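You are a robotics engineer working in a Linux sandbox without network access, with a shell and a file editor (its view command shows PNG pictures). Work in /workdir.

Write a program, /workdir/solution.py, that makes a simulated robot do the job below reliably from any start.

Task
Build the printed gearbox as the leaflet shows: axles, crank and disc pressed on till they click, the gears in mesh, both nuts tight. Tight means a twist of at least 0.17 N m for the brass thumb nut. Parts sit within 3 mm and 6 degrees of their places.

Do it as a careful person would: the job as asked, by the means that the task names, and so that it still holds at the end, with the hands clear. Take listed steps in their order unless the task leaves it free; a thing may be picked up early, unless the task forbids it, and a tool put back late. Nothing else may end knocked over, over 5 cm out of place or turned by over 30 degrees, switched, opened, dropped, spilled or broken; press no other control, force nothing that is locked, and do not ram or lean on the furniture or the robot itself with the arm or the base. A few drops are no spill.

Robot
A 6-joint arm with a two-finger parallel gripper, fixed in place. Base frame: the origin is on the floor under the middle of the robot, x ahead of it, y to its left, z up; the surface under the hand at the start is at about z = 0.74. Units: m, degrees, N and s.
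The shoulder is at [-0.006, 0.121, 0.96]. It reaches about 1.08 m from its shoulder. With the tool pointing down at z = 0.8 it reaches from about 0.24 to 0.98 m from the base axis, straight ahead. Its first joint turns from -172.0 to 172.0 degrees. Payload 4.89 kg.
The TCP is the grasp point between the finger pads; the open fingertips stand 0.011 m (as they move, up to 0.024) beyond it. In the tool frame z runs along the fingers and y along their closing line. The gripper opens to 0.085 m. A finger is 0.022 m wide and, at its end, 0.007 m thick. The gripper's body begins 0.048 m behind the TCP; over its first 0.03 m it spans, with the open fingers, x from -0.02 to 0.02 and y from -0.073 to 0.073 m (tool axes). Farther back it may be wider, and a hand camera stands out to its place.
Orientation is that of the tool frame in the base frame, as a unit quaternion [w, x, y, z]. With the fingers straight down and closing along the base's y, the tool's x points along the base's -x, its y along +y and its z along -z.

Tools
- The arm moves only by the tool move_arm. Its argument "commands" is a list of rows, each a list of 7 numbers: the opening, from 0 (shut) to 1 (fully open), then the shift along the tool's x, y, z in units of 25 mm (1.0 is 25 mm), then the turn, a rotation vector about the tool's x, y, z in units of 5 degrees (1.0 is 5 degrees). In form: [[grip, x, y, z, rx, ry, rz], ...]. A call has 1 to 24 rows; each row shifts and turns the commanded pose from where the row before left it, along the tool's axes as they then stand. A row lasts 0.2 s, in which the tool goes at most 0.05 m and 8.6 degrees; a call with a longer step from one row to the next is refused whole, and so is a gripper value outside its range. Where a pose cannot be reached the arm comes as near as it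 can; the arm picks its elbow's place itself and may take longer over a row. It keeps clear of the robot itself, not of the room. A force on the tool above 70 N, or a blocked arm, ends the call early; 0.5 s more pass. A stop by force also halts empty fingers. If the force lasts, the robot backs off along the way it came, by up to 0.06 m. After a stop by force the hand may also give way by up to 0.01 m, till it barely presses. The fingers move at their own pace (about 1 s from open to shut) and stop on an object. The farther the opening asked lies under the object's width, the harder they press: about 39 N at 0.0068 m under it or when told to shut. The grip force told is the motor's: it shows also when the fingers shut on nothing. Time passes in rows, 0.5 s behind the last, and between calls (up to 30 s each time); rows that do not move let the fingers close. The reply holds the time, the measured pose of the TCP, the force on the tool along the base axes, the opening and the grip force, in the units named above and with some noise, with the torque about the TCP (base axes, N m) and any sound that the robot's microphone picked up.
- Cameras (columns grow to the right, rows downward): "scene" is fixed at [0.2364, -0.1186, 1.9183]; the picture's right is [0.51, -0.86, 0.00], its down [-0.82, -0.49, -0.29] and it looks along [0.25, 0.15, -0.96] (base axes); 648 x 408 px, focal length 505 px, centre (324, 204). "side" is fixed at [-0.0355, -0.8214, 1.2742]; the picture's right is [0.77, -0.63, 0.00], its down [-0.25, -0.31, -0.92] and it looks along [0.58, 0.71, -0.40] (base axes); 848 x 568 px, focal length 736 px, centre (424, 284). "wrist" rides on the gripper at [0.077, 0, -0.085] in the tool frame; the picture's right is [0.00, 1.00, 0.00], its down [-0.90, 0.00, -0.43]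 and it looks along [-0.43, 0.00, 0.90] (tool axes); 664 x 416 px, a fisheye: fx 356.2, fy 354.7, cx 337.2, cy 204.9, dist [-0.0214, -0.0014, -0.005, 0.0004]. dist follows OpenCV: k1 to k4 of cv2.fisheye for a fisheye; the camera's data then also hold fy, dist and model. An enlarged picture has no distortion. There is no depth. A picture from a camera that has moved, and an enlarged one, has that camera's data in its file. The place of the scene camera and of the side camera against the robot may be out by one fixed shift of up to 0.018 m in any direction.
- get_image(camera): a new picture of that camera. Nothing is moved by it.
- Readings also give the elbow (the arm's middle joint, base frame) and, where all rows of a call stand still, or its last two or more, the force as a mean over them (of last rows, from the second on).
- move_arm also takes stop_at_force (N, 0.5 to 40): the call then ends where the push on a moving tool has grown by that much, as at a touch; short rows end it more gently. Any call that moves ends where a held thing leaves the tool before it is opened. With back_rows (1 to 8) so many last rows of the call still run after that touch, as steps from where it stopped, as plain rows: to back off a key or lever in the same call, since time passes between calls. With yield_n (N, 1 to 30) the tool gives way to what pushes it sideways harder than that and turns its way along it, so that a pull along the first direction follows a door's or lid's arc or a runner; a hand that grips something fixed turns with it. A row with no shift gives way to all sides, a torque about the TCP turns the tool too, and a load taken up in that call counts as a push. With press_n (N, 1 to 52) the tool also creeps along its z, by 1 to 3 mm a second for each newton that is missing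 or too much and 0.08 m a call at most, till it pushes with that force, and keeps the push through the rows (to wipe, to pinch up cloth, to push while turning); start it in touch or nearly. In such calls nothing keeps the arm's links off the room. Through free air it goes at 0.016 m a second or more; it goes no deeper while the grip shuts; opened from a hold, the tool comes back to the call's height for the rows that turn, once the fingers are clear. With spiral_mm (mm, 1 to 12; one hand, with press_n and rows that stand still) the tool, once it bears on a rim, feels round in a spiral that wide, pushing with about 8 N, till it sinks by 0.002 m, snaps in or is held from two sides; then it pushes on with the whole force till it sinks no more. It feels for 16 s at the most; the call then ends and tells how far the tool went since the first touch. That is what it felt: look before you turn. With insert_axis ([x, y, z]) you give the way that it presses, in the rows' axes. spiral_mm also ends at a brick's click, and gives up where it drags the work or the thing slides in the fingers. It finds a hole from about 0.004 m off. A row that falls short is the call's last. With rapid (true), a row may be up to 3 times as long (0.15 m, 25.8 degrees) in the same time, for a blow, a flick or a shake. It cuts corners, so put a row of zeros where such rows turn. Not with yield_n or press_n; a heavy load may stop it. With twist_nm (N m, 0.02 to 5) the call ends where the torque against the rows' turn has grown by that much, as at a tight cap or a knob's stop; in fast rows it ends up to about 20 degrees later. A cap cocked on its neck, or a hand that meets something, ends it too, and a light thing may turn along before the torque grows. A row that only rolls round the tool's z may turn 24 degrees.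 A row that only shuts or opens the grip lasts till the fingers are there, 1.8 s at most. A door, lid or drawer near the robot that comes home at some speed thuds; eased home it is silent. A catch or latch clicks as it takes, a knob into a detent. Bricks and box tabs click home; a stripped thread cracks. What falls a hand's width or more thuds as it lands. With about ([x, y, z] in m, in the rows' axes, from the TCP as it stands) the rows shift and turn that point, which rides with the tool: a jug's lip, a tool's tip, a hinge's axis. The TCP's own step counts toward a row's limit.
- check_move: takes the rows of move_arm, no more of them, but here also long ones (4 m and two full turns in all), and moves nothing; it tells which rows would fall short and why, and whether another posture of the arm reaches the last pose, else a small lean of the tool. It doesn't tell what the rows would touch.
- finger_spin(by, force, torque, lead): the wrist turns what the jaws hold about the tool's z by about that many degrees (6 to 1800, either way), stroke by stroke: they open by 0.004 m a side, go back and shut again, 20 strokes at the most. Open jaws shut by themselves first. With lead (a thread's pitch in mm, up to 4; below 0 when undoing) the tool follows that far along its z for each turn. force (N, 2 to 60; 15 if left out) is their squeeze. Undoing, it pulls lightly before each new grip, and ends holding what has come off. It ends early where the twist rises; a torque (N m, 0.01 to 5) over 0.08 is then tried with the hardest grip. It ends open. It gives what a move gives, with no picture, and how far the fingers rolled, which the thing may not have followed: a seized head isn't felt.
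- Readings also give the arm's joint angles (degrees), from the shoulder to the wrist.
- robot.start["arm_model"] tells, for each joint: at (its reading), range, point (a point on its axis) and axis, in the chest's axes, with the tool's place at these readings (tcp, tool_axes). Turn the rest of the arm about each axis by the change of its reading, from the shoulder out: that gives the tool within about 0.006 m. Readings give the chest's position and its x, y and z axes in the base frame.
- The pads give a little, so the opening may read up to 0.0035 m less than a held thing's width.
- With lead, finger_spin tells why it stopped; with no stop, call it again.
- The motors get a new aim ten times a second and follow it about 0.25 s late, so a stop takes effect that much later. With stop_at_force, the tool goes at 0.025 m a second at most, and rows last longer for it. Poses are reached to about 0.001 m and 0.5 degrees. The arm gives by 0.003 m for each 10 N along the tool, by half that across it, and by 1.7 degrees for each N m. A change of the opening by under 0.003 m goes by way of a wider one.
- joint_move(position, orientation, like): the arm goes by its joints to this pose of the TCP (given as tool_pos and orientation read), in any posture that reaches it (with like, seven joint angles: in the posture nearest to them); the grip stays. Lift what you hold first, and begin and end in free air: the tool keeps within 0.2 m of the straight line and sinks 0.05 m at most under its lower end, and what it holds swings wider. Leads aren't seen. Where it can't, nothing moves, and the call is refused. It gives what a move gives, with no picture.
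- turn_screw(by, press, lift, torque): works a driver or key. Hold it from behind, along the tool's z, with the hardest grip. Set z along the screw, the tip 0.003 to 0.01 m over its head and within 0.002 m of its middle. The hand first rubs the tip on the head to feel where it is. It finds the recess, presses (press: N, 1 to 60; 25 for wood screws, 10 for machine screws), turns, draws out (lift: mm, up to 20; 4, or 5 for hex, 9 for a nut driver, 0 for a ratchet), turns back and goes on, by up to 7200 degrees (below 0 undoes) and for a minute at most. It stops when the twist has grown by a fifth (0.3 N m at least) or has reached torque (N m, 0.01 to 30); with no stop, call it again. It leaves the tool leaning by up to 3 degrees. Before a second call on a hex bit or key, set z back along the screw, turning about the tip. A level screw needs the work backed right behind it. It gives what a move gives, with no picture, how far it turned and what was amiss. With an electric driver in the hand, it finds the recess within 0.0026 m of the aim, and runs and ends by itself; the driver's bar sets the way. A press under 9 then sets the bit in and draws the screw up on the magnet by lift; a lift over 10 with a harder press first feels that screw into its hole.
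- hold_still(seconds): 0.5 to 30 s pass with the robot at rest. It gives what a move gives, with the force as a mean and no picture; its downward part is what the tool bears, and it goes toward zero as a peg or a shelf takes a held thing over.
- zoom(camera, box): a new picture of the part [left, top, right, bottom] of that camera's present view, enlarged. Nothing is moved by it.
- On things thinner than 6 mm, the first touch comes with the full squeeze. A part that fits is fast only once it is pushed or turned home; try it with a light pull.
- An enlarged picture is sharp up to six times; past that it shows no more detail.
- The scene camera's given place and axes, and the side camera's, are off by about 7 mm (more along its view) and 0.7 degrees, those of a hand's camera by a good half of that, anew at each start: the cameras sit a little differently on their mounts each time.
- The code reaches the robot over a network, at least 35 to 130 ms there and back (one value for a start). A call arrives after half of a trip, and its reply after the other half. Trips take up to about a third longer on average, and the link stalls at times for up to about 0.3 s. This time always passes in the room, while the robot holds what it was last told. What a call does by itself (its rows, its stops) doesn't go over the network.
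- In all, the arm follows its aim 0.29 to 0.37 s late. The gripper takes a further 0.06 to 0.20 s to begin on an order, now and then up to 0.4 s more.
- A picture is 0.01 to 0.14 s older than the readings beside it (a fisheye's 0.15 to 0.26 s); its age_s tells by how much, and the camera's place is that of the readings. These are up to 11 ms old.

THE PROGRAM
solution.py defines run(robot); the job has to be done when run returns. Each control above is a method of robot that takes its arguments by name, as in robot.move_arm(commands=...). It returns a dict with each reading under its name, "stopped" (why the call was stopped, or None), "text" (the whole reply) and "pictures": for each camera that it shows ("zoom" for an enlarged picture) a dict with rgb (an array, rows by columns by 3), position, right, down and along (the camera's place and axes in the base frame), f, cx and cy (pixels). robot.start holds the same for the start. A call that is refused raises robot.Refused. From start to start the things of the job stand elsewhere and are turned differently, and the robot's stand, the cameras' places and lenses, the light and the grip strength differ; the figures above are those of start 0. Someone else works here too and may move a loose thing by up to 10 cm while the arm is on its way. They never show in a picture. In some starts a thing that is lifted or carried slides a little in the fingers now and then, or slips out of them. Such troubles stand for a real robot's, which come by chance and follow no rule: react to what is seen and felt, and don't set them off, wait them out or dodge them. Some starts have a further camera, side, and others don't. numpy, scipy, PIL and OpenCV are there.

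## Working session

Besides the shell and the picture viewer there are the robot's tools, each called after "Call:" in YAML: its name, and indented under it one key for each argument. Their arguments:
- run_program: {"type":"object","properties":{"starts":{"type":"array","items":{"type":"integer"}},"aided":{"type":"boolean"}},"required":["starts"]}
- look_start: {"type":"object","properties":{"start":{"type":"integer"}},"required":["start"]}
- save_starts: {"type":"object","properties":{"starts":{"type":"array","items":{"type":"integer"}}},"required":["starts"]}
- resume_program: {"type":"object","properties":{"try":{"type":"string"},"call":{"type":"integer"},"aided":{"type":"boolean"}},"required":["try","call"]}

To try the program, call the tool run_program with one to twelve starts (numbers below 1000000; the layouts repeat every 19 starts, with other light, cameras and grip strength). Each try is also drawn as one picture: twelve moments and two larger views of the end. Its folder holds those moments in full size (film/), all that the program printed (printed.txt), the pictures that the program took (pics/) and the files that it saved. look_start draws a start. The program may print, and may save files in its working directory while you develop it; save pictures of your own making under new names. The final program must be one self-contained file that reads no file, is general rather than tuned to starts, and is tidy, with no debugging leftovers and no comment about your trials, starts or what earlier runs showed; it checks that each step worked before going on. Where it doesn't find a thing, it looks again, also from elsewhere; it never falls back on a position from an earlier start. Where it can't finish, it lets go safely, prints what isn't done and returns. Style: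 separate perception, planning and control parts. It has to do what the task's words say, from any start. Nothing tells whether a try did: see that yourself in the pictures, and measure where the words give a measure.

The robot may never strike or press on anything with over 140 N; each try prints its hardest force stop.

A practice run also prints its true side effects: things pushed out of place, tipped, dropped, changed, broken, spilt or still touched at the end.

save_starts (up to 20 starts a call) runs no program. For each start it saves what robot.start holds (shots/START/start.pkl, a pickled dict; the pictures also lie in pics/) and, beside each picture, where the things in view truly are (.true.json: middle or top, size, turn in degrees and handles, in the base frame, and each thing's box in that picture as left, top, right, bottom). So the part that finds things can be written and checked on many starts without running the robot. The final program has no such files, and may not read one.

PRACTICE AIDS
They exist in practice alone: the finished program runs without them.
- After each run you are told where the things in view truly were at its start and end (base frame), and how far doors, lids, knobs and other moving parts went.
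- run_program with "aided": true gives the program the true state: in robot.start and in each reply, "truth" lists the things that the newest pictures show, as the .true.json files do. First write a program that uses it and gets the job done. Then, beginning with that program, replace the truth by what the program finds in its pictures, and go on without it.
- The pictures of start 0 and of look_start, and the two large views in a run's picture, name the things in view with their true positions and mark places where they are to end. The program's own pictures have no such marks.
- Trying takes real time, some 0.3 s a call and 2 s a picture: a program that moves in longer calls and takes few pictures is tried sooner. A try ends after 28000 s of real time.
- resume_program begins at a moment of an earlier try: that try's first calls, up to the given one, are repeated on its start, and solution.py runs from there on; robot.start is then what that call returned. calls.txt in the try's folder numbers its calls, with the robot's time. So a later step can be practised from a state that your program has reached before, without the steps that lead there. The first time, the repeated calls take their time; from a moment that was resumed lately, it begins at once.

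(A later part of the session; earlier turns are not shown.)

```bash
cd /workdir; cat src/d_find.py
```

```text
def silhouette(view, thing):
    mask = np.zeros(view.rgb.shape[:2], np.uint8)
    for solid in thing.model.solids:
        cv2.fillConvexPoly(mask, cv2.convexHull(view.project(apply(thing.pose, solid.shell)).round().astype(np.int32)), 1)
    return mask


def sheen(view, rod):
    """How much more a rod's stripes of light change at both of its ends than along it; None if it does not show."""
    runs = np.arange(-8 * MM, rod.model.height + 9 * MM, 2 * MM)
    line, across = apply(rod.pose, runs[:, None] * UP), np.cross(rod.pose[:3, 2], rod.middle - view.eye)
    inside = (abs(runs - rod.model.height / 2) < rod.model.height / 2 - 3 * MM) & view.shows(line)
    if inside.sum() < 8:
        return None
    points = line[:, None] + np.linspace(-1, 1, 9)[:, None] * across / length(across) * rod.model.radius
    stripes = view.sample(view.features, view.project(points))[..., 0]
    change = length(stripes - np.median(stripes[inside], axis=0)) / 3
    return min(change[:3].mean(), change[-3:].mean()) - change[inside].mean()


def colouring(views, thing):
    """How well (0 to 1) a thing shows with its outline filled by its colour, or by its sheen if it is of steel."""
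    if thing.model is AXLE:
        return np.clip(np.mean([one for one in (sheen(view, thing) for view in views) if one is not None] or 0) / 0.12, 0, 1)
    weights = {"white": 1.5, "pale": 1.5} if thing.model is SHORT else {thing.model.colour: 1.67}
    return max(min(1.0, sum(cv2.mean(view.colours[colour].view(np.uint8), silhouette(view, thing))[0] * weight
                            for colour, weight in weights.items()))
               * min(1.0, view.shows(thing.cloud[::3]).mean() / 0.7) for view in views)


def best_views(views, point, count=3):
    """The views that show a point, the sharpest first."""
    return sorted((view for view in views if view.shows(point[None])[0]), key=lambda view: view.pixel(point))[:count]


def find_bench(view, table):
    """The bench's frame, told by the bridge bar: x points away from the robot. None if the bar does not show whole."""
    for pixels in view.patches(BAR.colour):
        points = view.at_height(pixels, table + 0.025)[:, :2]
        (x, y), sides, angle = cv2.minAreaRect(points.astype(np.float32))
        if 0.21 < max(sides) < 0.26 and 0.02 < min(sides) < 0.06:
            yaw = angle + 90 * (sides[0] > sides[1])
            return frame((x, y, table), heading((x, y)) + wrap(yaw - heading((x, y)), 180))
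    return None


def find_fixture(views, guess, reach, rise=0):
    """A large thing within reach of where it is expected, and up to some millimetres higher or lower."""
    near = sorted(views, key=lambda view: length(view.eye - guess.middle))[:4]
    for turns, reach, step in ((range(-8, 9, 2), reach, 4 * MM), (np.arange(-3, 3.1, 0.5), 12 * MM, 1.5 * MM)):
        trials = [guess.at(turned(guess.pose, UP * turn, guess.position)) for turn in turns]
        guess = search(near, trials, grid(reach, step), step)
    return refine(near, guess, (2, 2, rise, 0, 0, 1), (2 + rise) * MM)


def brightness(views, points):
    """The brightness of each point in the views that show it; the nearest of them count most."""
    flat = points.reshape(-1, 3)
    levels = [view.sample(view.features, view.project(points))[..., 0].ravel() for view in views]
    weights = [view.shows(flat) / length(flat - view.eye) ** 10 for view in views]
    levels = np.ma.average(np.ma.array(levels, mask=np.equal(weights, 0)), axis=0, weights=weights)
    return levels.filled(np.ma.median(levels)).reshape(points.shape[:2])


def find_base(views, bench):
    """The base is an oblong that is darker than all around it, the trays aside. Its ends are not told apart."""
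    cell, views = 5 * MM, [view.behind([bench.leaflet]) for view in views]
    xs, ys = (np.arange(low, high, cell) for low, high in BENCH_TOP)
    points = apply(bench.pose, np.stack(np.meshgrid(xs, ys, [DECK * MM]), -1)[:, :, 0])
    plan = brightness(views, points).astype(np.float32)
    for tray in bench.trays:
        plan[tray.model.box.distance(apply(inverse(tray.pose), points)) < 0.01] = np.median(plan)
    window = np.stack(np.meshgrid(*[np.arange(-28, 29) * cell] * 2, [0]), -1)[:, :, 0]
    areas = [block(112, 28), *(block(116, 9, centre=(0, y)) for y in (-46, 46)), *(block(8, 33, centre=(x, 0)) for x in (-128, 128))]
    yaws, responses = np.arange(0, 180, 4), []
    for yaw in yaws:
        strips = [area.distance(apply(frame(yaw=-yaw), window)) < 0 for area in areas]
        deck, *around = (cv2.filter2D(plan, -1, strip / strip.sum(), borderType=cv2.BORDER_REPLICATE) for strip in strips)
        responses.append((2 * np.minimum(*around[:2]) + np.minimum(*around[2:])) / 3 - deck)
    responses, fits = np.array(responses), []
    for _ in range(8):
        turn, row, column = np.unravel_index(responses.argmax(), responses.shape)
        place = points[row, column]
        responses[:, length(points - place) < 0.08] = 0
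        guess = Thing(BASE, frame(place - UP * DECK * MM, heading(bench.pose[:3, 0]) + yaws[turn]))
        fits.append(find_fixture(views, guess, 0.02, rise=4))
    return max(fits, key=lambda fit: fit.match)


def resting(model, tip, yaw, point):
    """A part tipped and turned so, lying or standing with its bulk over a point of a surface."""
    axes = rotation(UP * yaw) @ rotation((0, tip, 0))
    cloud = model.cloud @ axes.T
    return Thing(model, frame(point - np.r_[cloud[:, :2].mean(0), cloud[:, 2].min()], axes=axes))


def find_spin(views, thing):
    """A toothed part turned about its axis till its teeth meet those in the pictures."""
    trials = [thing.at(thing.pose @ frame(yaw=turn)) for turn in np.arange(0, thing.model.period, 1.5)]
    return search(views, trials, np.zeros((1, 3)), 0.3 * MM)


def fit_part(views, model, tip, point):
    """The best fit of a part that rests near a point."""
    toothed = isinstance(model.solids[0], Cog)
    step = 1.5 * MM if model.radius < 0.03 else 3 * MM
    if tip % 180 == 0 and (toothed or not model.period):
        yaws = (0, 3.5, 7, 10.5) if toothed else (0,)
    else:
        yaws = np.arange(0, 360, np.degrees(2.5 * step / max(model.radius, model.height / 2)))
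    trials = [resting(model, tip, yaw, point) for yaw in yaws]
    part = search(views, trials, grid(10 * MM + model.radius / 4, step), step)
    freedom = (2, 2, 0, 0, 0, 5 if len(yaws) > 1 else 0)
    part = refine(views, part, freedom)
    if toothed and part.match > 0.25:
        part = refine(views, find_spin(views[:2], part), freedom, MM)
    if model is not AXLE or tip:
        part.match *= colouring(views, part)
    if model is SHORT and tip:    # it seldom stays on its rim, and any bright edge looks much like that
        part.match *= 0.7
    return part


def unexplained(view, model):
    """For each pixel: 1 where the part's colour shows and no known part explains it, below 0 where it is missing."""
    merit = np.where(view.colours[model.colour], 1, -1).astype(np.float32)
    for thing in view.blockers:
        if thing.model in PARTS and (thing.middle - view.eye) @ view.pose[:3, 2] > 0.03:
            covered = silhouette(view, thing) > 0
            merit[covered] = 0 if thing.model.colour == model.colour else np.maximum(merit[covered], -0.3)
    return merit


def fit_freely(views, part):
    """A part fitted to the edges near it, free to shift and turn every way."""
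    for reach in (3 * MM, 1.5 * MM):
        part = find_spin(views, part) if isinstance(part.model.solids[0], Cog) else part
        part = refine(views, part, (2, 2, 2, 6, 6, 6), reach)
    part.match *= colouring(views, part)
    return part


def fit_anyhow(views, model, point, floor):
    """A part near a point, whichever way it lies: its outline is fitted to its colour, and then its edges."""
    merits = [unexplained(view, model) * view.pixel(point) ** 2 / model.radius ** 2 for view in views]

    def moved(numbers, part):
        return part.at(shifted(turned(part.pose, numbers[3:] * 15, part.middle), numbers[:3] * 6 * MM))

    def misfit(part):
        masks = [silhouette(view, part) for view in views]
        sunk = max(0.0, floor - min(apply(part.pose, solid.shell)[:, 2].min() for solid in model.solids))
        return sunk / (4 * MM) - sum(cv2.mean(merit, mask)[0] * cv2.countNonZero(mask) for merit, mask in zip(merits, masks))

    turns = Rotation.random(600 if model in (BAR, CRANK) else 150, random_state=0).as_matrix()
    starts = [Thing(model, frame(point - axes @ model.cloud.mean(0), axes=axes)) for axes in turns]
    fits = []
    for start in sorted(starts, key=misfit)[:6]:
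        part = moved(minimize(lambda numbers: misfit(moved(numbers, start)), np.zeros(6), method="Nelder-Mead",
                              options={"initial_simplex": np.eye(7, 6), "maxfev": 220}).x, start)
        fits += [fit_freely(views, trial) for trial in (part, part.reversed()) if model not in REVERSIBLE or tilt(trial.pose) <= 90]
    return max(fits, key=lambda fit: fit.match)


def refit(views, part, reach=3 * MM):
    """A resting part fitted anew, close to where it was."""
    spin = 5 if part.model.period or tilt(part.pose) > 15 else 0
    return refine(views, search(views, [part], grid(reach, 0.7 * MM), 0.7 * MM), (2, 2, 0, 0, 0, spin))


def fit_in_hand(view, part, tool, way, reach, pivot=None):
    """A held part that may have slid along a direction and, if a pivot is given, swung about it between the pads."""
    across, fit, swung = tool[:3, 1], slide(view, [part], way, -reach, reach), False
    if pivot is not None:
        trials = [part.at(turned(part.pose, across * swing, pivot)) for swing in range(-30, 31, 2)]
        other = slide(view, trials, way, -reach, reach)
        swung = other.match > 1.3 * fit.match
        fit = other if swung else fit
    fit = refine([view], fit, (0.3, 1, 0, 0, swung, 0), MM, np.array([way, across, np.cross(way, across)]).T)
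    return refine([view], fit, (0, 0.3, 0, 0, 0, 3), MM, tool[:3, :3]) if part.model.period else fit


def fit_on_pin(view, model, base, place, span):
    """A part on its pin, anywhere from its place up to `span` higher."""
    turns = (0,) if model is BAR else np.arange(0, model.period or 1, 1.5 if model.period < 360 else 3)
    part = slide(view, [Thing(model, base.pose @ frame(place, turn)) for turn in turns], UP, -2 * MM, span)
    return refine([view], part, (0.15, 0.15, 1, 0, 0, 3 * bool(model.period)), 1.5 * MM)


def clear(thing, other):
    """Whether two things can both be where they were fitted."""
    apart = length(other.middle - thing.middle)
    return apart > 0.2 or apart > 7 * MM and other.distance(thing.cloud).min() > -1.5 * MM


def clusters(points, width):
    """The middles of the groups that the points form, the largest group first."""
    points, middles = np.reshape(points, (-1, 3)), []
    while len(points):
        near = length(points[:, None] - points) < width
        group = near[near.sum(1).argmax()]
        middles.append(points[group].mean(0))
        points = points[~group]
    return middles


def blots(view, model, level):
    """The middle pixels of the patches that have the colour of a part, and about its size if they lie at a level."""
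    size = 2 * model.radius * max(model.height, min(model.radius, 0.03))
    for pixels in view.patches(model.colour) + (view.patches("black") if model is SHORT else []):
        point = view.at_height(pixels.mean(0), level)
        if 0.15 < len(pixels) * view.pixel(point) ** 2 / size < 4 and length(point - view.eye) < 0.55:
            yield pixels.mean(0)


def distinct(fits):
    """The best of the fits, without those that claim the room of a better one."""
    kept = []
    for fit in sorted(fits, key=lambda fit: -fit.match):
        if all(clear(fit, other) for other in kept):
            kept.append(fit)
    return kept


class Bench:
    """What stands where: the fixtures, the base with the parts fitted to it, and the loose parts."""

    def __init__(self, pose):
        self.pose, self.trays, self.base, self.fitted, self.loose = pose, [], None, [], []
        self.leaflet = Thing(LEAFLET, pose @ frame((0.095, 0.28, 0)) @ LEANING_BACK)
        self.mistaken = []    # fits where the fingers then found nothing

    @property
    def table(self):
        return self.pose[2, 3]

    @property
    def assembly(self):
        return [part.at(self.base.pose @ part.pose) for part in self.fitted]

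    @property
    def framework(self):
        """The base and those fitted parts that do not turn, as one thing."""
        parts = [part for part in self.fitted if part.model not in TURNING]
        solids = [solid.moved(part.position) for part in parts for solid in part.model.solids]
        marks = [(solid.moved(part.position), z + part.position[2] / MM, side) for part in parts for solid, z, side in part.model.marks]
        return Thing(Model("frame", "black", BASE.solids + solids, BASE.marks + marks, 360), self.base.pose)

    @property
    def missing(self):
        """How many of each kind of part are neither fitted nor known to lie about."""
        return Counter(step.model for step in STEPS[len(self.fitted):]) - Counter(part.model for part in self.loose)

    @property
    def fixed(self):
        return [self.leaflet, *self.trays, *[self.base] * (self.base is not None), *self.assembly]

    def find_fixtures(self, views):
        self.leaflet = find_fixture(views, Thing(LEAFLET, self.pose @ frame((0.095, 0.28, 0)) @ LEANING_BACK), 0.13)
        self.trays = [find_fixture(views, Thing(model, self.pose @ frame(place)), 0.06)
                      for model, place in ((AXLE_TRAY, (-0.082, 0.59, 0)), (BAR_TRAY, (-0.082, 0, 0)))]

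    def follow_base(self, view):
        """Fits the base anew, since it stands loose; tells whether the picture shows it."""
        wheels = view.behind(part for part in self.assembly if part.model in TURNING)
        work = refine([wheels], self.framework, (1, 1, 0, 0, 0, 0.5))
        if work.match < 0.55:
            trials = [work.at(work.pose @ frame(yaw=turn)) for turn in np.arange(-4, 4.1, 0.5)]
            other = refine([wheels], search([wheels], trials, grid(12 * MM, MM), MM), (1, 1, 0, 0, 0, 0.5))
            work = other if other.match > work.match + 0.1 else work
        if work.match > 0.4:
            self.base = refine([view.behind(self.assembly)], self.base.at(work.pose), (0.3, 0.3, 0, 0, 0, 0.2), MM)
        return work.match > 0.4

    def support(self, point):
        """The point of the table, a tray or the base's deck that lies under a point."""
        floors = [(tray, tray.model.solids[0]) for tray in self.trays] + [(self.base, BASE.solids[1])]
        heights = [floor.high for thing, floor in floors if floor.distance(apply(inverse(thing.pose), point)) < 0]
        return np.r_[point[:2], self.table + max(heights, default=0.0)]

    def bears(self, part):
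        """Whether a part rests plainly on the ground, or the bar on its blocks."""
        rise = part.footing[2] - self.support(part.footing)[2]
        return abs(tilt(part.pose) - part.tip) < 1 and min(abs(rise), abs(rise - BAR_REST)) < 0.5 * MM

    def holds(self, point):
        low, high = np.array(BENCH_TOP).T
        local = apply(inverse(self.pose), point)[:2]
        return (local > low).all() and (local < high).all()

    def spots(self, views, model, tip):
        """Points at which a resting part may be, those seen most often first."""
        found, height = [], resting(model, tip, 0, np.zeros(3)).cloud[:, 2].mean()
        for view in views:
            for pixel in blots(view, model, self.table + height):
                point = view.at_height(pixel, self.support(view.at_height(pixel, self.table + height))[2] + height)
                if self.holds(point) and view.shows(point[None])[0]:
                    found.append(point)
        return clusters(found, 8 * MM + model.radius / 4)

    def crossings(self, views, model):
        """Points at any height at which two views show a part's colour, and no known thing explains it."""
        levels, width = self.table + np.arange(4, 110, 2)[:, None] * MM, 5 * MM + model.radius / 4
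        rays = [(view, view.at_height(pixel, levels)) for view in views for pixel in blots(view, model, self.table + 0.03)]
        found = []
        for (view, ray), (other, other_ray) in combinations(rays, 2):
            gaps = length(ray - other_ray)
            if view is not other and gaps.min() < width:
                found.append((ray + other_ray)[gaps.argmin()] / 2)
        return [point for point in clusters(found, 2 * width) if self.holds(point) and self.leaflet.distance(point)[0] > 8 * MM
                and all(thing.distance(point)[0] > MM for thing in self.fixed + self.loose)]

    def racked_axles(self, views):
        for place in RACK_PLACES:
            axle = Thing(AXLE, self.trays[0].pose @ frame(np.array(place) * MM))
            near = best_views(views, apply(axle.pose, UP * AXLE.height))
            if near:
                yield refine(near, search(near, [axle], grid(4 * MM, MM), MM), (1, 1, 0, 0, 0, 0))

    def can_stay(self, part):
        """Whether a part would bear on something, without sticking in the leaflet, the base or a tray."""
        cloud = part.cloud
        fixtures = min(thing.distance(cloud).min() for thing in (self.base, *self.trays))
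        borne = min(fixtures, part.footing[2] - self.table, *(other.distance(cloud).min() for other in self.assembly + self.loose))
        return fixtures > -3.5 * MM and borne < 6 * MM and self.leaflet.distance(part.middle)[0] > 4 * MM

    def new_among(self, fits):
        """The likely fits that leave room for each other and for all known things, the best first."""
        return distinct(fit for fit in fits if fit.match > LIKELY and all(clear(fit, part) for part in self.assembly + self.loose)
                        and (fit.model is AXLE and not fit.tip or self.can_stay(fit))
                        and not any(fit.model is other.model and length(fit.middle - other.middle) < 5 * MM for other in self.mistaken))

    def resting_parts(self, views):
        """Fits for the missing parts, as they stand or lie; the search for a kind ends when enough of it are sure."""
        views, missing = [view.behind(self.fixed) for view in views], self.missing
        fits = list(self.racked_axles(views) if missing[AXLE] else ())
        models, sure = [model for model in PARTS if missing[model]], self.new_among(fit for fit in fits if fit.match > SURE)
        ways = [(model, 0) for model in models if model is not AXLE] + [(model, tip) for model in models for tip in model.tips]
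        for model, tip in ways:
            for point in self.spots(views, model, tip):
                if sum(fit.model is model for fit in sure) >= missing[model]:
                    break
                around = [part for part in sure + self.loose if length(part.middle - point) < 0.1 + part.model.radius]
                near, ground = best_views([view.behind(around) for view in views], point), self.support(point)
                if near and all(part.distance(point)[0] > 3 * MM for part in around):
                    fits += [fit_part(near, model, tip, ground + UP * rise) for rise in ((0, BAR_REST) if model is BAR else (0,))]
                    if max(fit.match for fit in fits[-2:]) > SURE:
                        sure = self.new_among(fit for fit in fits if fit.match > SURE)
        return self.new_among(fits)

    def stray_parts(self, views):
        """Fits for the missing parts where they lean or lie on other things."""
        views = [view.behind(self.fixed + self.loose) for view in views]
        return self.new_among(self.fit_anyhow(sorted(views, key=lambda view: length(view.eye - point))[:4], model, point)
                              for model in self.missing for point in self.crossings(views, model)[:8])

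    def fit_anyhow(self, views, model, point, *guesses):
        """A part near a point in any pose; if it may as well be resting on the ground, it is taken to."""
        part = max([fit_anyhow(views, model, point, self.table), *(fit_freely(views, guess) for guess in guesses)],
                   key=lambda fit: fit.match)
        rests = fit_part(views, model, part.tip, self.support(part.footing))
        return rests if rests.match > part.match - 0.07 and (part.tip or model is not AXLE) and self.can_stay(rests) else part

    def forget(self, part):
        self.loose = [other for other in self.loose if length(other.middle - part.middle) > MM]

    def drop_absent(self, views):
        """Forgets the loose parts that the views should show and do not, and tells where they were."""
        absent = []
        for part in self.loose:
            around = self.fixed + [other for other in self.loose if other is not part]
            near = [view.behind(around) for view in views if length(view.eye - part.middle) < 0.4]
            near = [view for view in near if view.shows(part.cloud[::4]).mean() > 0.8]
            if near and refit(near, part).match < 0.22:
                absent.append(part)
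        self.loose = [part for part in self.loose if part not in absent]
        return [part.middle for part in absent]
```

```bash
cd /workdir; cat src/e_plan.py src/g_scout.py
```

```text
@dataclass
class Hold:
    """Where the pads bear on a part (mm): their distance, the stretch of its axis, and the level of the fingertips."""
    width: float
    zone: tuple
    level: float
    yaws: tuple = tuple(range(0, 360, 15))
    x: float = 0


BY_SMALL_WHEEL, BY_BIG_WHEEL = Hold(27.4, (9, 18), 10, tuple(range(15, 360, 30))), Hold(56, (0, 9), -2)
HOLDS = {AXLE: [Hold(8, (10, 70), 45)], SHORT: [Hold(18, (0, 9), 1.5)], MEDIUM: [Hold(18, (0, 18), 4)],
         LONG: [Hold(18, (0, 27), 13)], PILLAR: [Hold(18, (0, 46), 30)], NUT: [Hold(24.6, (0, 11.5), 2)],
         PINION: [Hold(17.8, (18, 66), 46)], RED: [Hold(17.8, (9, 39), 20), BY_BIG_WHEEL],
         BLUE: [BY_SMALL_WHEEL, BY_BIG_WHEEL], GREEN: [BY_SMALL_WHEEL, BY_BIG_WHEEL],
         BAR: [Hold(30, (0, 8), -2, (0, 180))], DISC: [Hold(52, (15, 24), 12)],
         CRANK: [Hold(26, (0, 15), 2, (0, 180)), Hold(12, (21, 40), 24, x=33.2)]}


@dataclass
class Step:
    """A part's place (mm): along the base, the height of its foot over the deck, and the height at which it enters."""
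    model: Model
    x: float
    seat: float
    entry: float = 56
    loose: float = 0    # how far above its seat it comes to rest before it is pressed or screwed home
    clicks: bool = False

    @property
    def place(self):
        return np.array([self.x, 0, DECK + self.seat]) * MM

    def __str__(self):
        return f"the {self.model.name} at x = {self.x:.0f} mm"


STEPS = [*(Step(AXLE, x, -14, 0, 2, True) for x in AXLE_X),
         Step(SHORT, AXLE_X[1], 0), Step(MEDIUM, AXLE_X[2], 0), Step(LONG, AXLE_X[3], 0),
         Step(PINION, AXLE_X[0], 0), Step(BLUE, AXLE_X[1], 9), Step(GREEN, AXLE_X[2], 18), Step(RED, AXLE_X[3], 27),
         Step(PILLAR, -STUD, 0, 68), Step(PILLAR, STUD, 0, 68), Step(MEDIUM, AXLE_X[1], 27), Step(SHORT, AXLE_X[2], 36),
         Step(BAR, 0, 46, 68), Step(NUT, -STUD, 54, 68, 6), Step(NUT, STUD, 54, 68, 6),
         Step(CRANK, AXLE_X[0], 56, 66, 5, True), Step(DISC, AXLE_X[3], 56, 66, 5, True)]
DRIVEN_BY = {BLUE: PINION, GREEN: BLUE, RED: GREEN}
TOOTH = 360 / 26
HOVER = 80 * MM      # the height over the deck at which a part is lined up
SEATED = 2.5 * MM    # how high a part may seem to be in a picture and yet be in its place


@dataclass
class Grip:
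    part: Thing
    pose: np.ndarray
    width: float
    opening: float
    direct: bool    # whether the part can go to its place without being set down first
    cost: float


def upright_pitch(held):
    """The lean of the tool at which the part in the hand stands upright."""
    return float(np.degrees(np.arctan2(held.pose[0, 2], -held.pose[2, 2])))


def hanging(up, gap):
    """How far the hand, with a margin for the camera, hangs under the TCP if `up` is the vertical in the tool's frame."""
    return np.maximum(-(up @ hand_model(round(gap / MM)).corners.T).min(-1), 4 * MM - (up @ HOUSING.corners.T).min(-1))


def lowest(pose, gap):
    return pose[2, 3] - hanging(pose[2, :3], gap)


def alike(pose, other):
    """Whether the fingers stand about the same way in two poses."""
    local = inverse(pose) @ other
    return length(local[:3, 3]) < 12 * MM and abs(local[1, 1]) > 0.9 and local[2, 2] > 0.95


def setting(held, width):
    """How best to set a part down, upright or an axle flat: the cost, the tool's lean, and its height over the table."""
    pitches = np.arange(-65, 61, 5) + upright_pitch(held) % 5
    ups = np.column_stack([np.sin(np.radians(pitches)), 0 * pitches, -np.cos(np.radians(pitches))])
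    amiss = abs(abs(wrap(pitches - upright_pitch(held))) - 90 * (held.model is AXLE))
    part, hand = -(ups @ held.cloud.T).min(1), hanging(ups, width) + 1.2 * MM
    costs = amiss / 8 + np.maximum(0, hand - part) / (2 * MM) + np.maximum(0, abs(pitches) - 50) / 10
    return min(zip(costs, pitches, np.maximum(part, hand)))


class Planner:
    """Chooses grips, and the poses of the hand at a part's place, from what is known of the bench."""

    def __init__(self, kinematics, bench):
        self.kinematics, self.bench = kinematics, bench
        self.failed = []    # poses of the tool at which a grip did not work

    def space(self, *extra, without=None):
        loose = [part for part in self.bench.loose if part is not without]
        return Space(self.kinematics, self.bench.table, [*self.bench.fixed, *loose, *extra])

    def reaches(self, pose, rise, slack=0):
        return all(self.kinematics.posture(shifted(pose, UP * z)).possible(slack) for z in (0, rise))

    def wanted_yaw(self, model):
        """The turn that a part should have on the base, and the period after which it is as good again."""
        if model in DRIVEN_BY:
            driver = next(part for part in self.bench.fitted if part.model is DRIVEN_BY[model])
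            return TOOTH / 2 - driver.yaw * 12 / 26, TOOTH
        return 0, model.period if model in (BAR, CRANK) else 0

    def seated(self, held, step, yaw):
        """The pose of the tool, turned about so, at which the part in the hand is in its place."""
        base, (wanted, period) = self.bench.base, self.wanted_yaw(step.model)
        pose = frame(axes=hand_axes(yaw, upright_pitch(held)))
        if period:
            pose = frame(yaw=wrap(base.yaw + wanted - held.at(pose @ held.pose).yaw, period)) @ pose
        return shifted(pose, apply(base.pose, step.place) - apply(pose, held.position))

    def seating(self, held, width, step, slack=0):
        """The best such pose, with the fingers across the base if they can be; None if there is none."""
        space, options = self.space(), []
        for turn in sorted(range(0, 360, 15), key=lambda turn: abs(wrap(turn, 180))):
            pose = self.seated(held, step, self.bench.base.yaw + turn)
            roll = abs(self.kinematics.posture(pose).roll)
            if self.reaches(pose, HOVER - step.seat * MM, slack) and roll < (140 if step.model is NUT else 163) + 4 * slack:
                floor = pose[2, 3] - fingertip(width) - 12 * MM
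                room = min(space.room(pose, gap, above=floor) for gap in (width, width + 10 * MM))
                if room > -slack * MM and lowest(pose, width) > self.bench.table + 10 * MM:
                    options.append((abs(wrap(turn, 180)) / 30 + roll / 180 + max(0, 1 - room / (3 * MM)), len(options), pose))
            if options and min(options)[0] < abs(wrap(turn, 180)) / 30:
                break
        return min(options)[2] if options else None

    def pushing(self, point, height):
        """Poses of the shut hand, straight above a point, from which it can press on it."""
        space = self.space()
        for turn in sorted(range(0, 360, 15), key=lambda turn: abs(wrap(turn - 90, 180))):
            pose = frame(point + UP * fingertip(0), axes=hand_axes(self.bench.base.yaw + turn))
            if self.reaches(pose, height) and space.room(pose, 0, above=point[2] + MM) > 2 * MM:
                yield shifted(pose, UP * height)

    def parking(self, held, width, near):
        """A pose of the tool that sets the part down on a free spot within easy reach; None if there is none."""
        _, pitch, height = setting(held, width)
        space, origin = self.space(), self.kinematics.origin
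        runs = [np.arange(low + 0.1, high - 0.1, 0.02) for low, high in BENCH_TOP]
        spots = [self.bench.support(apply(self.bench.pose, (x, y, 0))) for x, y in product(*runs)]
        spots = [spot for spot in spots if 0.42 < length((spot - origin)[:2]) < 0.75]
        for spot in sorted(spots, key=lambda spot: length(spot - near)):
            others = space.points[space.points[:, 2] > spot[2] + MM]
            if spot[2] > self.bench.table + 10 * MM or length((others - spot)[:, :2]).min() < held.model.radius + 0.04:
                continue
            for turn in sorted(range(-180, 180, 30), key=abs):
                pose = frame(UP * (spot[2] + height), axes=hand_axes(heading(spot - origin) + turn, pitch))
                pose = shifted(pose, (spot - apply(pose, held.middle)) * [1, 1, 0])
                if self.reaches(pose, 0.08) and space.room(pose, width + 20 * MM, above=spot[2] + MM) > 12 * MM:
                    return pose
        return None

    def grip_options(self, part):
        """Ways to take a part with their costs, the cheapest first: hold, yaw, lean, shift across, lift and spare opening."""
        axis, options = part.pose[:3, 2], []
        for rank, hold in enumerate(HOLDS[part.model]):
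            yaws = part.yaw + np.array(hold.yaws) if abs(axis[2]) > 0.96 else heading(axis) + np.array([0, 180])
            for yaw, pitch in product(yaws, (0, *(side * lean for lean in (8, 16, 24, 32, 40, 45, 50, 60) for side in (-1, 1)))):
                askew = np.degrees(np.arccos(np.clip(-hand_axes(yaw, pitch)[:, 2] @ axis, -1, 1)))
                cost = 3 * rank + askew / 10 + max(0, abs(pitch) - 45) / 5 + (2 if pitch else 0)
                options += [(cost + abs(shift) / 5 + lift / 4 + (14 - spare) / 8, hold, yaw, pitch, shift * MM, lift * MM, spare * MM)
                            for shift, lift, spare in product((0, -4, 4, -8, 8), (0, 2, 4.5, 8), (14, 7))]
        return sorted(options, key=lambda option: option[0])

    def grip(self, part, step):
        """The best grip on a part for a step, from either end if that is all the same; None if there is none."""
        around = self.space(without=part)
        around.keep_near(part.middle, 0.4)
        ends = [part, part.reversed()] if part.model in REVERSIBLE and tilt(part.pose) > 45 else [part]
        return min(filter(None, (self.best_grip(end, step, around) for end in ends)), key=lambda grip: grip.cost, default=None)

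    def best_grip(self, part, step, around):
        ground = min(self.bench.support(part.middle)[2], part.footing[2])
        itself, best, least = Space(self.kinematics, ground, [part]), None, np.inf
        for cost, hold, yaw, pitch, shift, lift, spare in self.grip_options(part):
            if cost >= least:
                break
            width, axes = hold.width * MM, hand_axes(yaw, pitch)
            first, last = max(hold.level, hold.zone[0]), hold.zone[1]
            pinch = apply(part.pose, np.array([hold.x, 0, (first + last) / 2]) * MM)
            pose = frame(pinch + axes @ (shift, 0, ((first + last) / 2 - hold.level) * MM - fingertip(width)), axes=axes)
            pose = shifted(pose, UP * (lift + max(0, ground + 1.2 * MM - lowest(pose, width))))
            held = part.at(inverse(pose) @ part.pose)
            line = apply(held.pose, [(hold.x * MM, 0, z * MM) for z in np.arange(hold.zone[0] + 0.5, hold.zone[1])])
            contact = ((abs(line[:, 0]) < 9.5 * MM) & (line[:, 2] < fingertip(width)) & (line[:, 2] > -0.015)).sum()
            cost += 2 * max(0, 1 - contact / (last - first)) + 4 * sum(alike(pose, other) for other in self.failed)
            if contact < 3 or cost >= least or not self.reaches(pose, part.model.height + 0.02):
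                continue
            plain = hold is HOLDS[part.model][0] and abs(upright_pitch(held)) < 3 and not (shift and part.model is NUT)
            direct, detour = plain or part.model in (AXLE, BAR), (12 if part.model is AXLE else 3) + setting(held, width)[0]
            if not direct and cost + detour >= least:
                continue
            room = min(around.room(pose, gap, above=ground + MM) for gap in (width + spare, width + 2 * MM))
            cost += max(0, 7 - room / MM) / 2 + abs(self.kinematics.posture(pose).roll) / 400
            if room < 0.6 * MM or cost >= least or itself.room(pose, width + 3 * MM, above=ground) < 0.2 * MM:
                continue
            way_out = min(around.room(shifted(pose, UP * z), width + spare) for z in (0.03, 0.06, 0.09))
            cost += max(0, 10 - way_out / MM) / 2 + 15 * (way_out < min(room, 4 * MM) - MM)
            direct = direct and self.seating(held, width, step) is not None
            cost += 0 if direct else detour
            if cost < least:
                best, least = Grip(part, pose, width, width + spare, direct, cost), cost
        return best

    def bearing_on(self, part, space):
        """Poses in which the shut fingertips bear on the top of a part, the plainest and freest first."""
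        foot, cloud, options = part.footing, part.cloud, []
        apart = length((cloud - foot)[:, :2])
        top = np.r_[foot[:2], cloud[apart < apart.min() + 4 * MM, 2].max()]
        tips = np.array([(x, y, fingertip(0)) for x, y in product((-11 * MM, 11 * MM), (-7 * MM, 7 * MM))])
        for yaw, pitch, roll in product(range(0, 360, 15), range(-50, 51, 10), range(-45, 46, 15)):
            axes = hand_axes(yaw, pitch) @ rotation((roll, 0, 0))
            corners = tips @ axes.T
            pose = frame(top - corners[corners[:, 2] < corners[:, 2].min() + MM].mean(0), axes=axes)
            if self.reaches(pose, 0.02) and space.room(pose, 0) > 2 * MM:
                options.append((np.hypot(pitch, roll) / 10 - min(space.room(pose, 0) / MM, 8), len(options), pose))
        return [pose for _, _, pose in sorted(options)]

    def dragging(self, part):
        """Such a pose, and a shift that draws the part into the open; None if there is none."""
        space, foot, ways = self.space(without=part), part.footing, []
        space.keep_near(foot, 0.4)
        others = space.points[space.points[:, 2] > foot[2] + MM]
        for way in (direction(yaw) * far for yaw, far in product(range(0, 360, 15), (0.03, 0.06))):
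            gaps = [part.at(shifted(part.pose, way * share)).distance(others).min(initial=0.06) for share in np.linspace(0, 1, 9)]
            remote = abs(length((foot + way - self.kinematics.origin)[:2]) - 0.6)
            if min(gaps) > min(gaps[0], 2 * MM) - MM and self.bench.holds(foot + 2 * way):
                ways.append((remote / 2 - gaps[-1], len(ways), way))
        for (_, _, way), pose in product(sorted(ways), self.bearing_on(part, space)[:40]):
            later = [shifted(pose, way * share) for share in (0.25, 0.5, 0.75, 1)]
            if all(self.reaches(other, 0.02) and space.room(other, 0) > 2 * MM for other in later):
                return pose, way
        return None


SURVEY = [(-0.36, 0.67), (-0.12, 0.67), (0.12, 0.67), (0.02, 0.26), (-0.12, 0.26), (-0.36, 0.26),
          (-0.36, -0.15), (-0.12, -0.15), (0.12, -0.15)]
#              aside, distance, turn, pitch, roll, bearing
CALIBRATION = [(0, 0.27, 0, -15, 0, 25), (0, 0.27, 0, 30, 0, 20), (0, 0.2, 0, 0, 0, 15), (0.12, 0.33, 0, 0, 0, 15),
               (-0.12, 0.33, 0, 0, 0, 15), (0, 0.27, 80, 15, 20, 15), (0, 0.22, 140, 0, 0, 15),
               (0, 0.27, -80, 15, -20, 15), (0, 0.36, -130, 10, 0, 15)]


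class Scout:
    """Takes the hand about the bench, and keeps up with what stands where."""

    def __init__(self, arm):
        self.arm = arm
        self.bench = Bench(self.glimpse())
        self.planner = Planner(arm.kinematics, self.bench)

    def glimpse(self):
        """The bench's frame from any camera; the arm swings aside till one of them shows it."""
        arm, pictures = self.arm, self.arm.robot.start["pictures"]
        for swing in (0, -45, 45, -90, 90, None):
            for picture in pictures.values():
                pose = find_bench(View(picture), TABLE)
                if pose is not None:
                    return pose
            if swing is not None:
                arm.move(frame(direction(swing) * 0.5 + UP * (TABLE + 0.42), axes=hand_axes(swing)), still=2)
                pictures = {name: arm.robot.get_image(camera=name)["pictures"][name] for name in pictures}
        raise Impasse("no camera shows the bridge bar")

    def outward(self, point):
        return heading(point - self.arm.kinematics.origin)

    def travel(self, goals, space=None):
        """Goes to the first of the goals that the arm can get to by a clear way, and tells whether there was one."""
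        arm, space = self.arm, space or self.planner.space()
        for goal in islice(goals, 10):
            route = space.route(arm.aim, goal, arm.gap, arm.held)
            if route is not None and not arm.follow(route, still=2):
                raise Mishap("the hand was stopped on its way")
            if route is not None and length(arm.pose[:3, 3] - goal[:3, 3]) < 8 * MM:
                return True
        return False

    def masked(self, view, *things):
        """The view behind some things and the part in the hand."""
        return view.behind([*things, self.arm.load] if self.arm.held else things)

    def scan(self, wishes, distance, bearing, *doubtful):
        """Whole pictures of some points, each from about a given side."""
        space = self.planner.space(*doubtful)
        return [self.masked(self.arm.view()) for target, yaw in wishes
                if self.travel(space.viewpoints(target, distance, yaw, bearing), space)]

    def survey(self, *doubtful, turn=0):
        bench = self.bench.pose
        return self.scan([(apply(bench, (x, y, 0)), heading(bench[:3, 0]) + turn) for x, y in SURVEY], 0.37, 15, *doubtful)

    def scan_around(self, point, turns=(0, 70, -70), distance=0.33, bearing=15):
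        return self.scan([(point, self.outward(point) + turn) for turn in turns], distance, bearing)

    def explore(self):
        """Finds the fixtures, the base, the error of the camera's mount and the parts."""
        bench = self.bench
        for turn in (0, 40, -40):
            doubtful = [bench.leaflet.at(shifted(bench.leaflet.pose, bench.pose[:3, :3] @ (-0.02, y, 0))) for y in (-0.11, 0.09)]
            with suppress(Mishap):
                views = self.survey(*doubtful, turn=turn)
                bench.find_fixtures(views)
                if self.calibrate(find_base(views, bench)):
                    break
        else:
            raise Impasse("the base was not found")
        for view in views:
            view.remount(self.arm.mount)
        bench.find_fixtures(views)
        for fit in sorted(bench.resting_parts(views), key=lambda fit: 0.15 * bool(fit.tip) - fit.match):
            if bench.missing[fit.model]:
                bench.loose.append(fit)
        if bench.missing:
            with suppress(Mishap):
                self.seek(bench.base.position)

    def calibrate(self, base):
        """Finds the camera's mount from pictures of the base, and tells whether they agree."""
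        bench, deck, views = self.bench, base.position + UP * DECK * MM, []
        space, yaw = Space(self.arm.kinematics, bench.table + 0.075, [bench.leaflet]), self.outward(deck)
        for aside, distance, turn, *lean in CALIBRATION:
            pose = space.lookout(deck + direction(yaw + 90) * aside, distance, yaw + turn, *lean)
            if space.free(pose) and self.travel([pose], space):
                views.append(self.arm.view(deck, 0.13))
        if len(views) < 4:
            return False
        mount, base = calibrate(views, base)
        if base.match > 0.6:
            self.arm.mount, bench.base, bench.pose[2, 3] = mount, base, base.position[2]
        return base.match > 0.6

    def seek(self, near):
        """Looks for the missing parts around a point, then closer and from more sides, then all over the bench."""
        bench, spot = self.bench, self.bench.support(near)
        for look in (lambda: self.scan_around(spot), lambda: self.scan_around(spot, (-135, -45, 45, 135), 0.25, 35),
                     self.survey, lambda: self.survey(turn=60), lambda: self.survey(turn=-60)):
            views = look()
            bench.drop_absent(views)
            for find in (bench.resting_parts, bench.stray_parts):
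                for fit in find(views)[:4]:
                    part = self.examine(fit) if bench.missing[fit.model] else None
                    bench.loose += bench.new_among([part] if part else [])
                if not bench.missing:
                    return

    def close_up(self, part, turn):
        """An enlarged picture of a part with nothing before it, if there is a place from which to take one."""
        space = self.planner.space(part, without=part)
        others = [thing for thing in space.things if thing is not part]
        if not self.travel(space.viewpoints(part.middle, 0.2, self.outward(part.middle) + turn, 20, others), space):
            return []
        view = self.arm.view(part.middle, max(part.model.radius, part.model.height / 2) + 0.025)
        return [view.behind(thing for thing in others if thing.distance(part.middle)[0] < 0.15)]

    def examine(self, part):
        """A part as it looks from close by, or None if it does not show there."""
        views, fit = [], Thing(part.model, part.pose)
        for turn in (0, 70, -70):
            views += self.close_up(part, turn)
            if views and self.bench.bears(part):
                tips = {part.tip} if part.model is AXLE else {part.tip, 0}
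                fit = max((fit_part(views, part.model, tip, part.footing) for tip in tips), key=lambda fit: fit.match)
                if fit.match < 0.15:
                    return None
                if fit.match > 0.65 and (len(views) > 1 or not fit.tip):
                    return fit
        if len(views) > 1:
            other = self.bench.fit_anyhow(views, part.model, part.middle, part)
            fit = other if other.match > fit.match + 0.07 else fit
        return fit if fit.match > LIKELY else None

    def revisit(self, part):
        """A loose part as it is now, or None if it has gone; a neighbour that has gone is looked for at once."""
        bench, fit = self.bench, self.examine(part)
        bench.loose.remove(part)
        if fit is None:
            return None
        gone = bench.drop_absent([self.arm.view().behind([fit])])
        bench.loose.append(fit)
        if gone:
            self.seek(gone[0])
        return fit if fit in bench.loose else None

    def seek_base(self):
        bench = self.bench
        base = find_base(self.scan_around(bench.base.position), bench)
        bench.base = base.at(frame(np.r_[base.position[:2], bench.table], bench.base.yaw + wrap(base.yaw - bench.base.yaw, 180)))

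    def on_pin(self, step):
        """The part of a step on its pin, or None if it does not show there from any of three sides."""
        bench, place, fits = self.bench, apply(self.bench.base.pose, step.place), []
        for turn in (None, 90, -90):
            if turn is not None:
                self.travel(self.planner.space().viewpoints(place, 0.22, bench.base.yaw + turn, 30))
            view = self.arm.view(place, 0.09)
            bench.follow_base(view.behind([Thing(step.model, bench.base.pose @ frame(step.place))]))
            fits.append(fit_on_pin(view.behind(bench.fixed), step.model, bench.base, step.place, (step.entry - step.seat) * MM))
            if fits[-1].match > 0.55 and (turn is not None or fits[-1].position[2] < place[2] + SEATED):
                break
        return max((fit for fit in fits if fit.match > LIKELY), key=lambda fit: fit.match, default=None)
```

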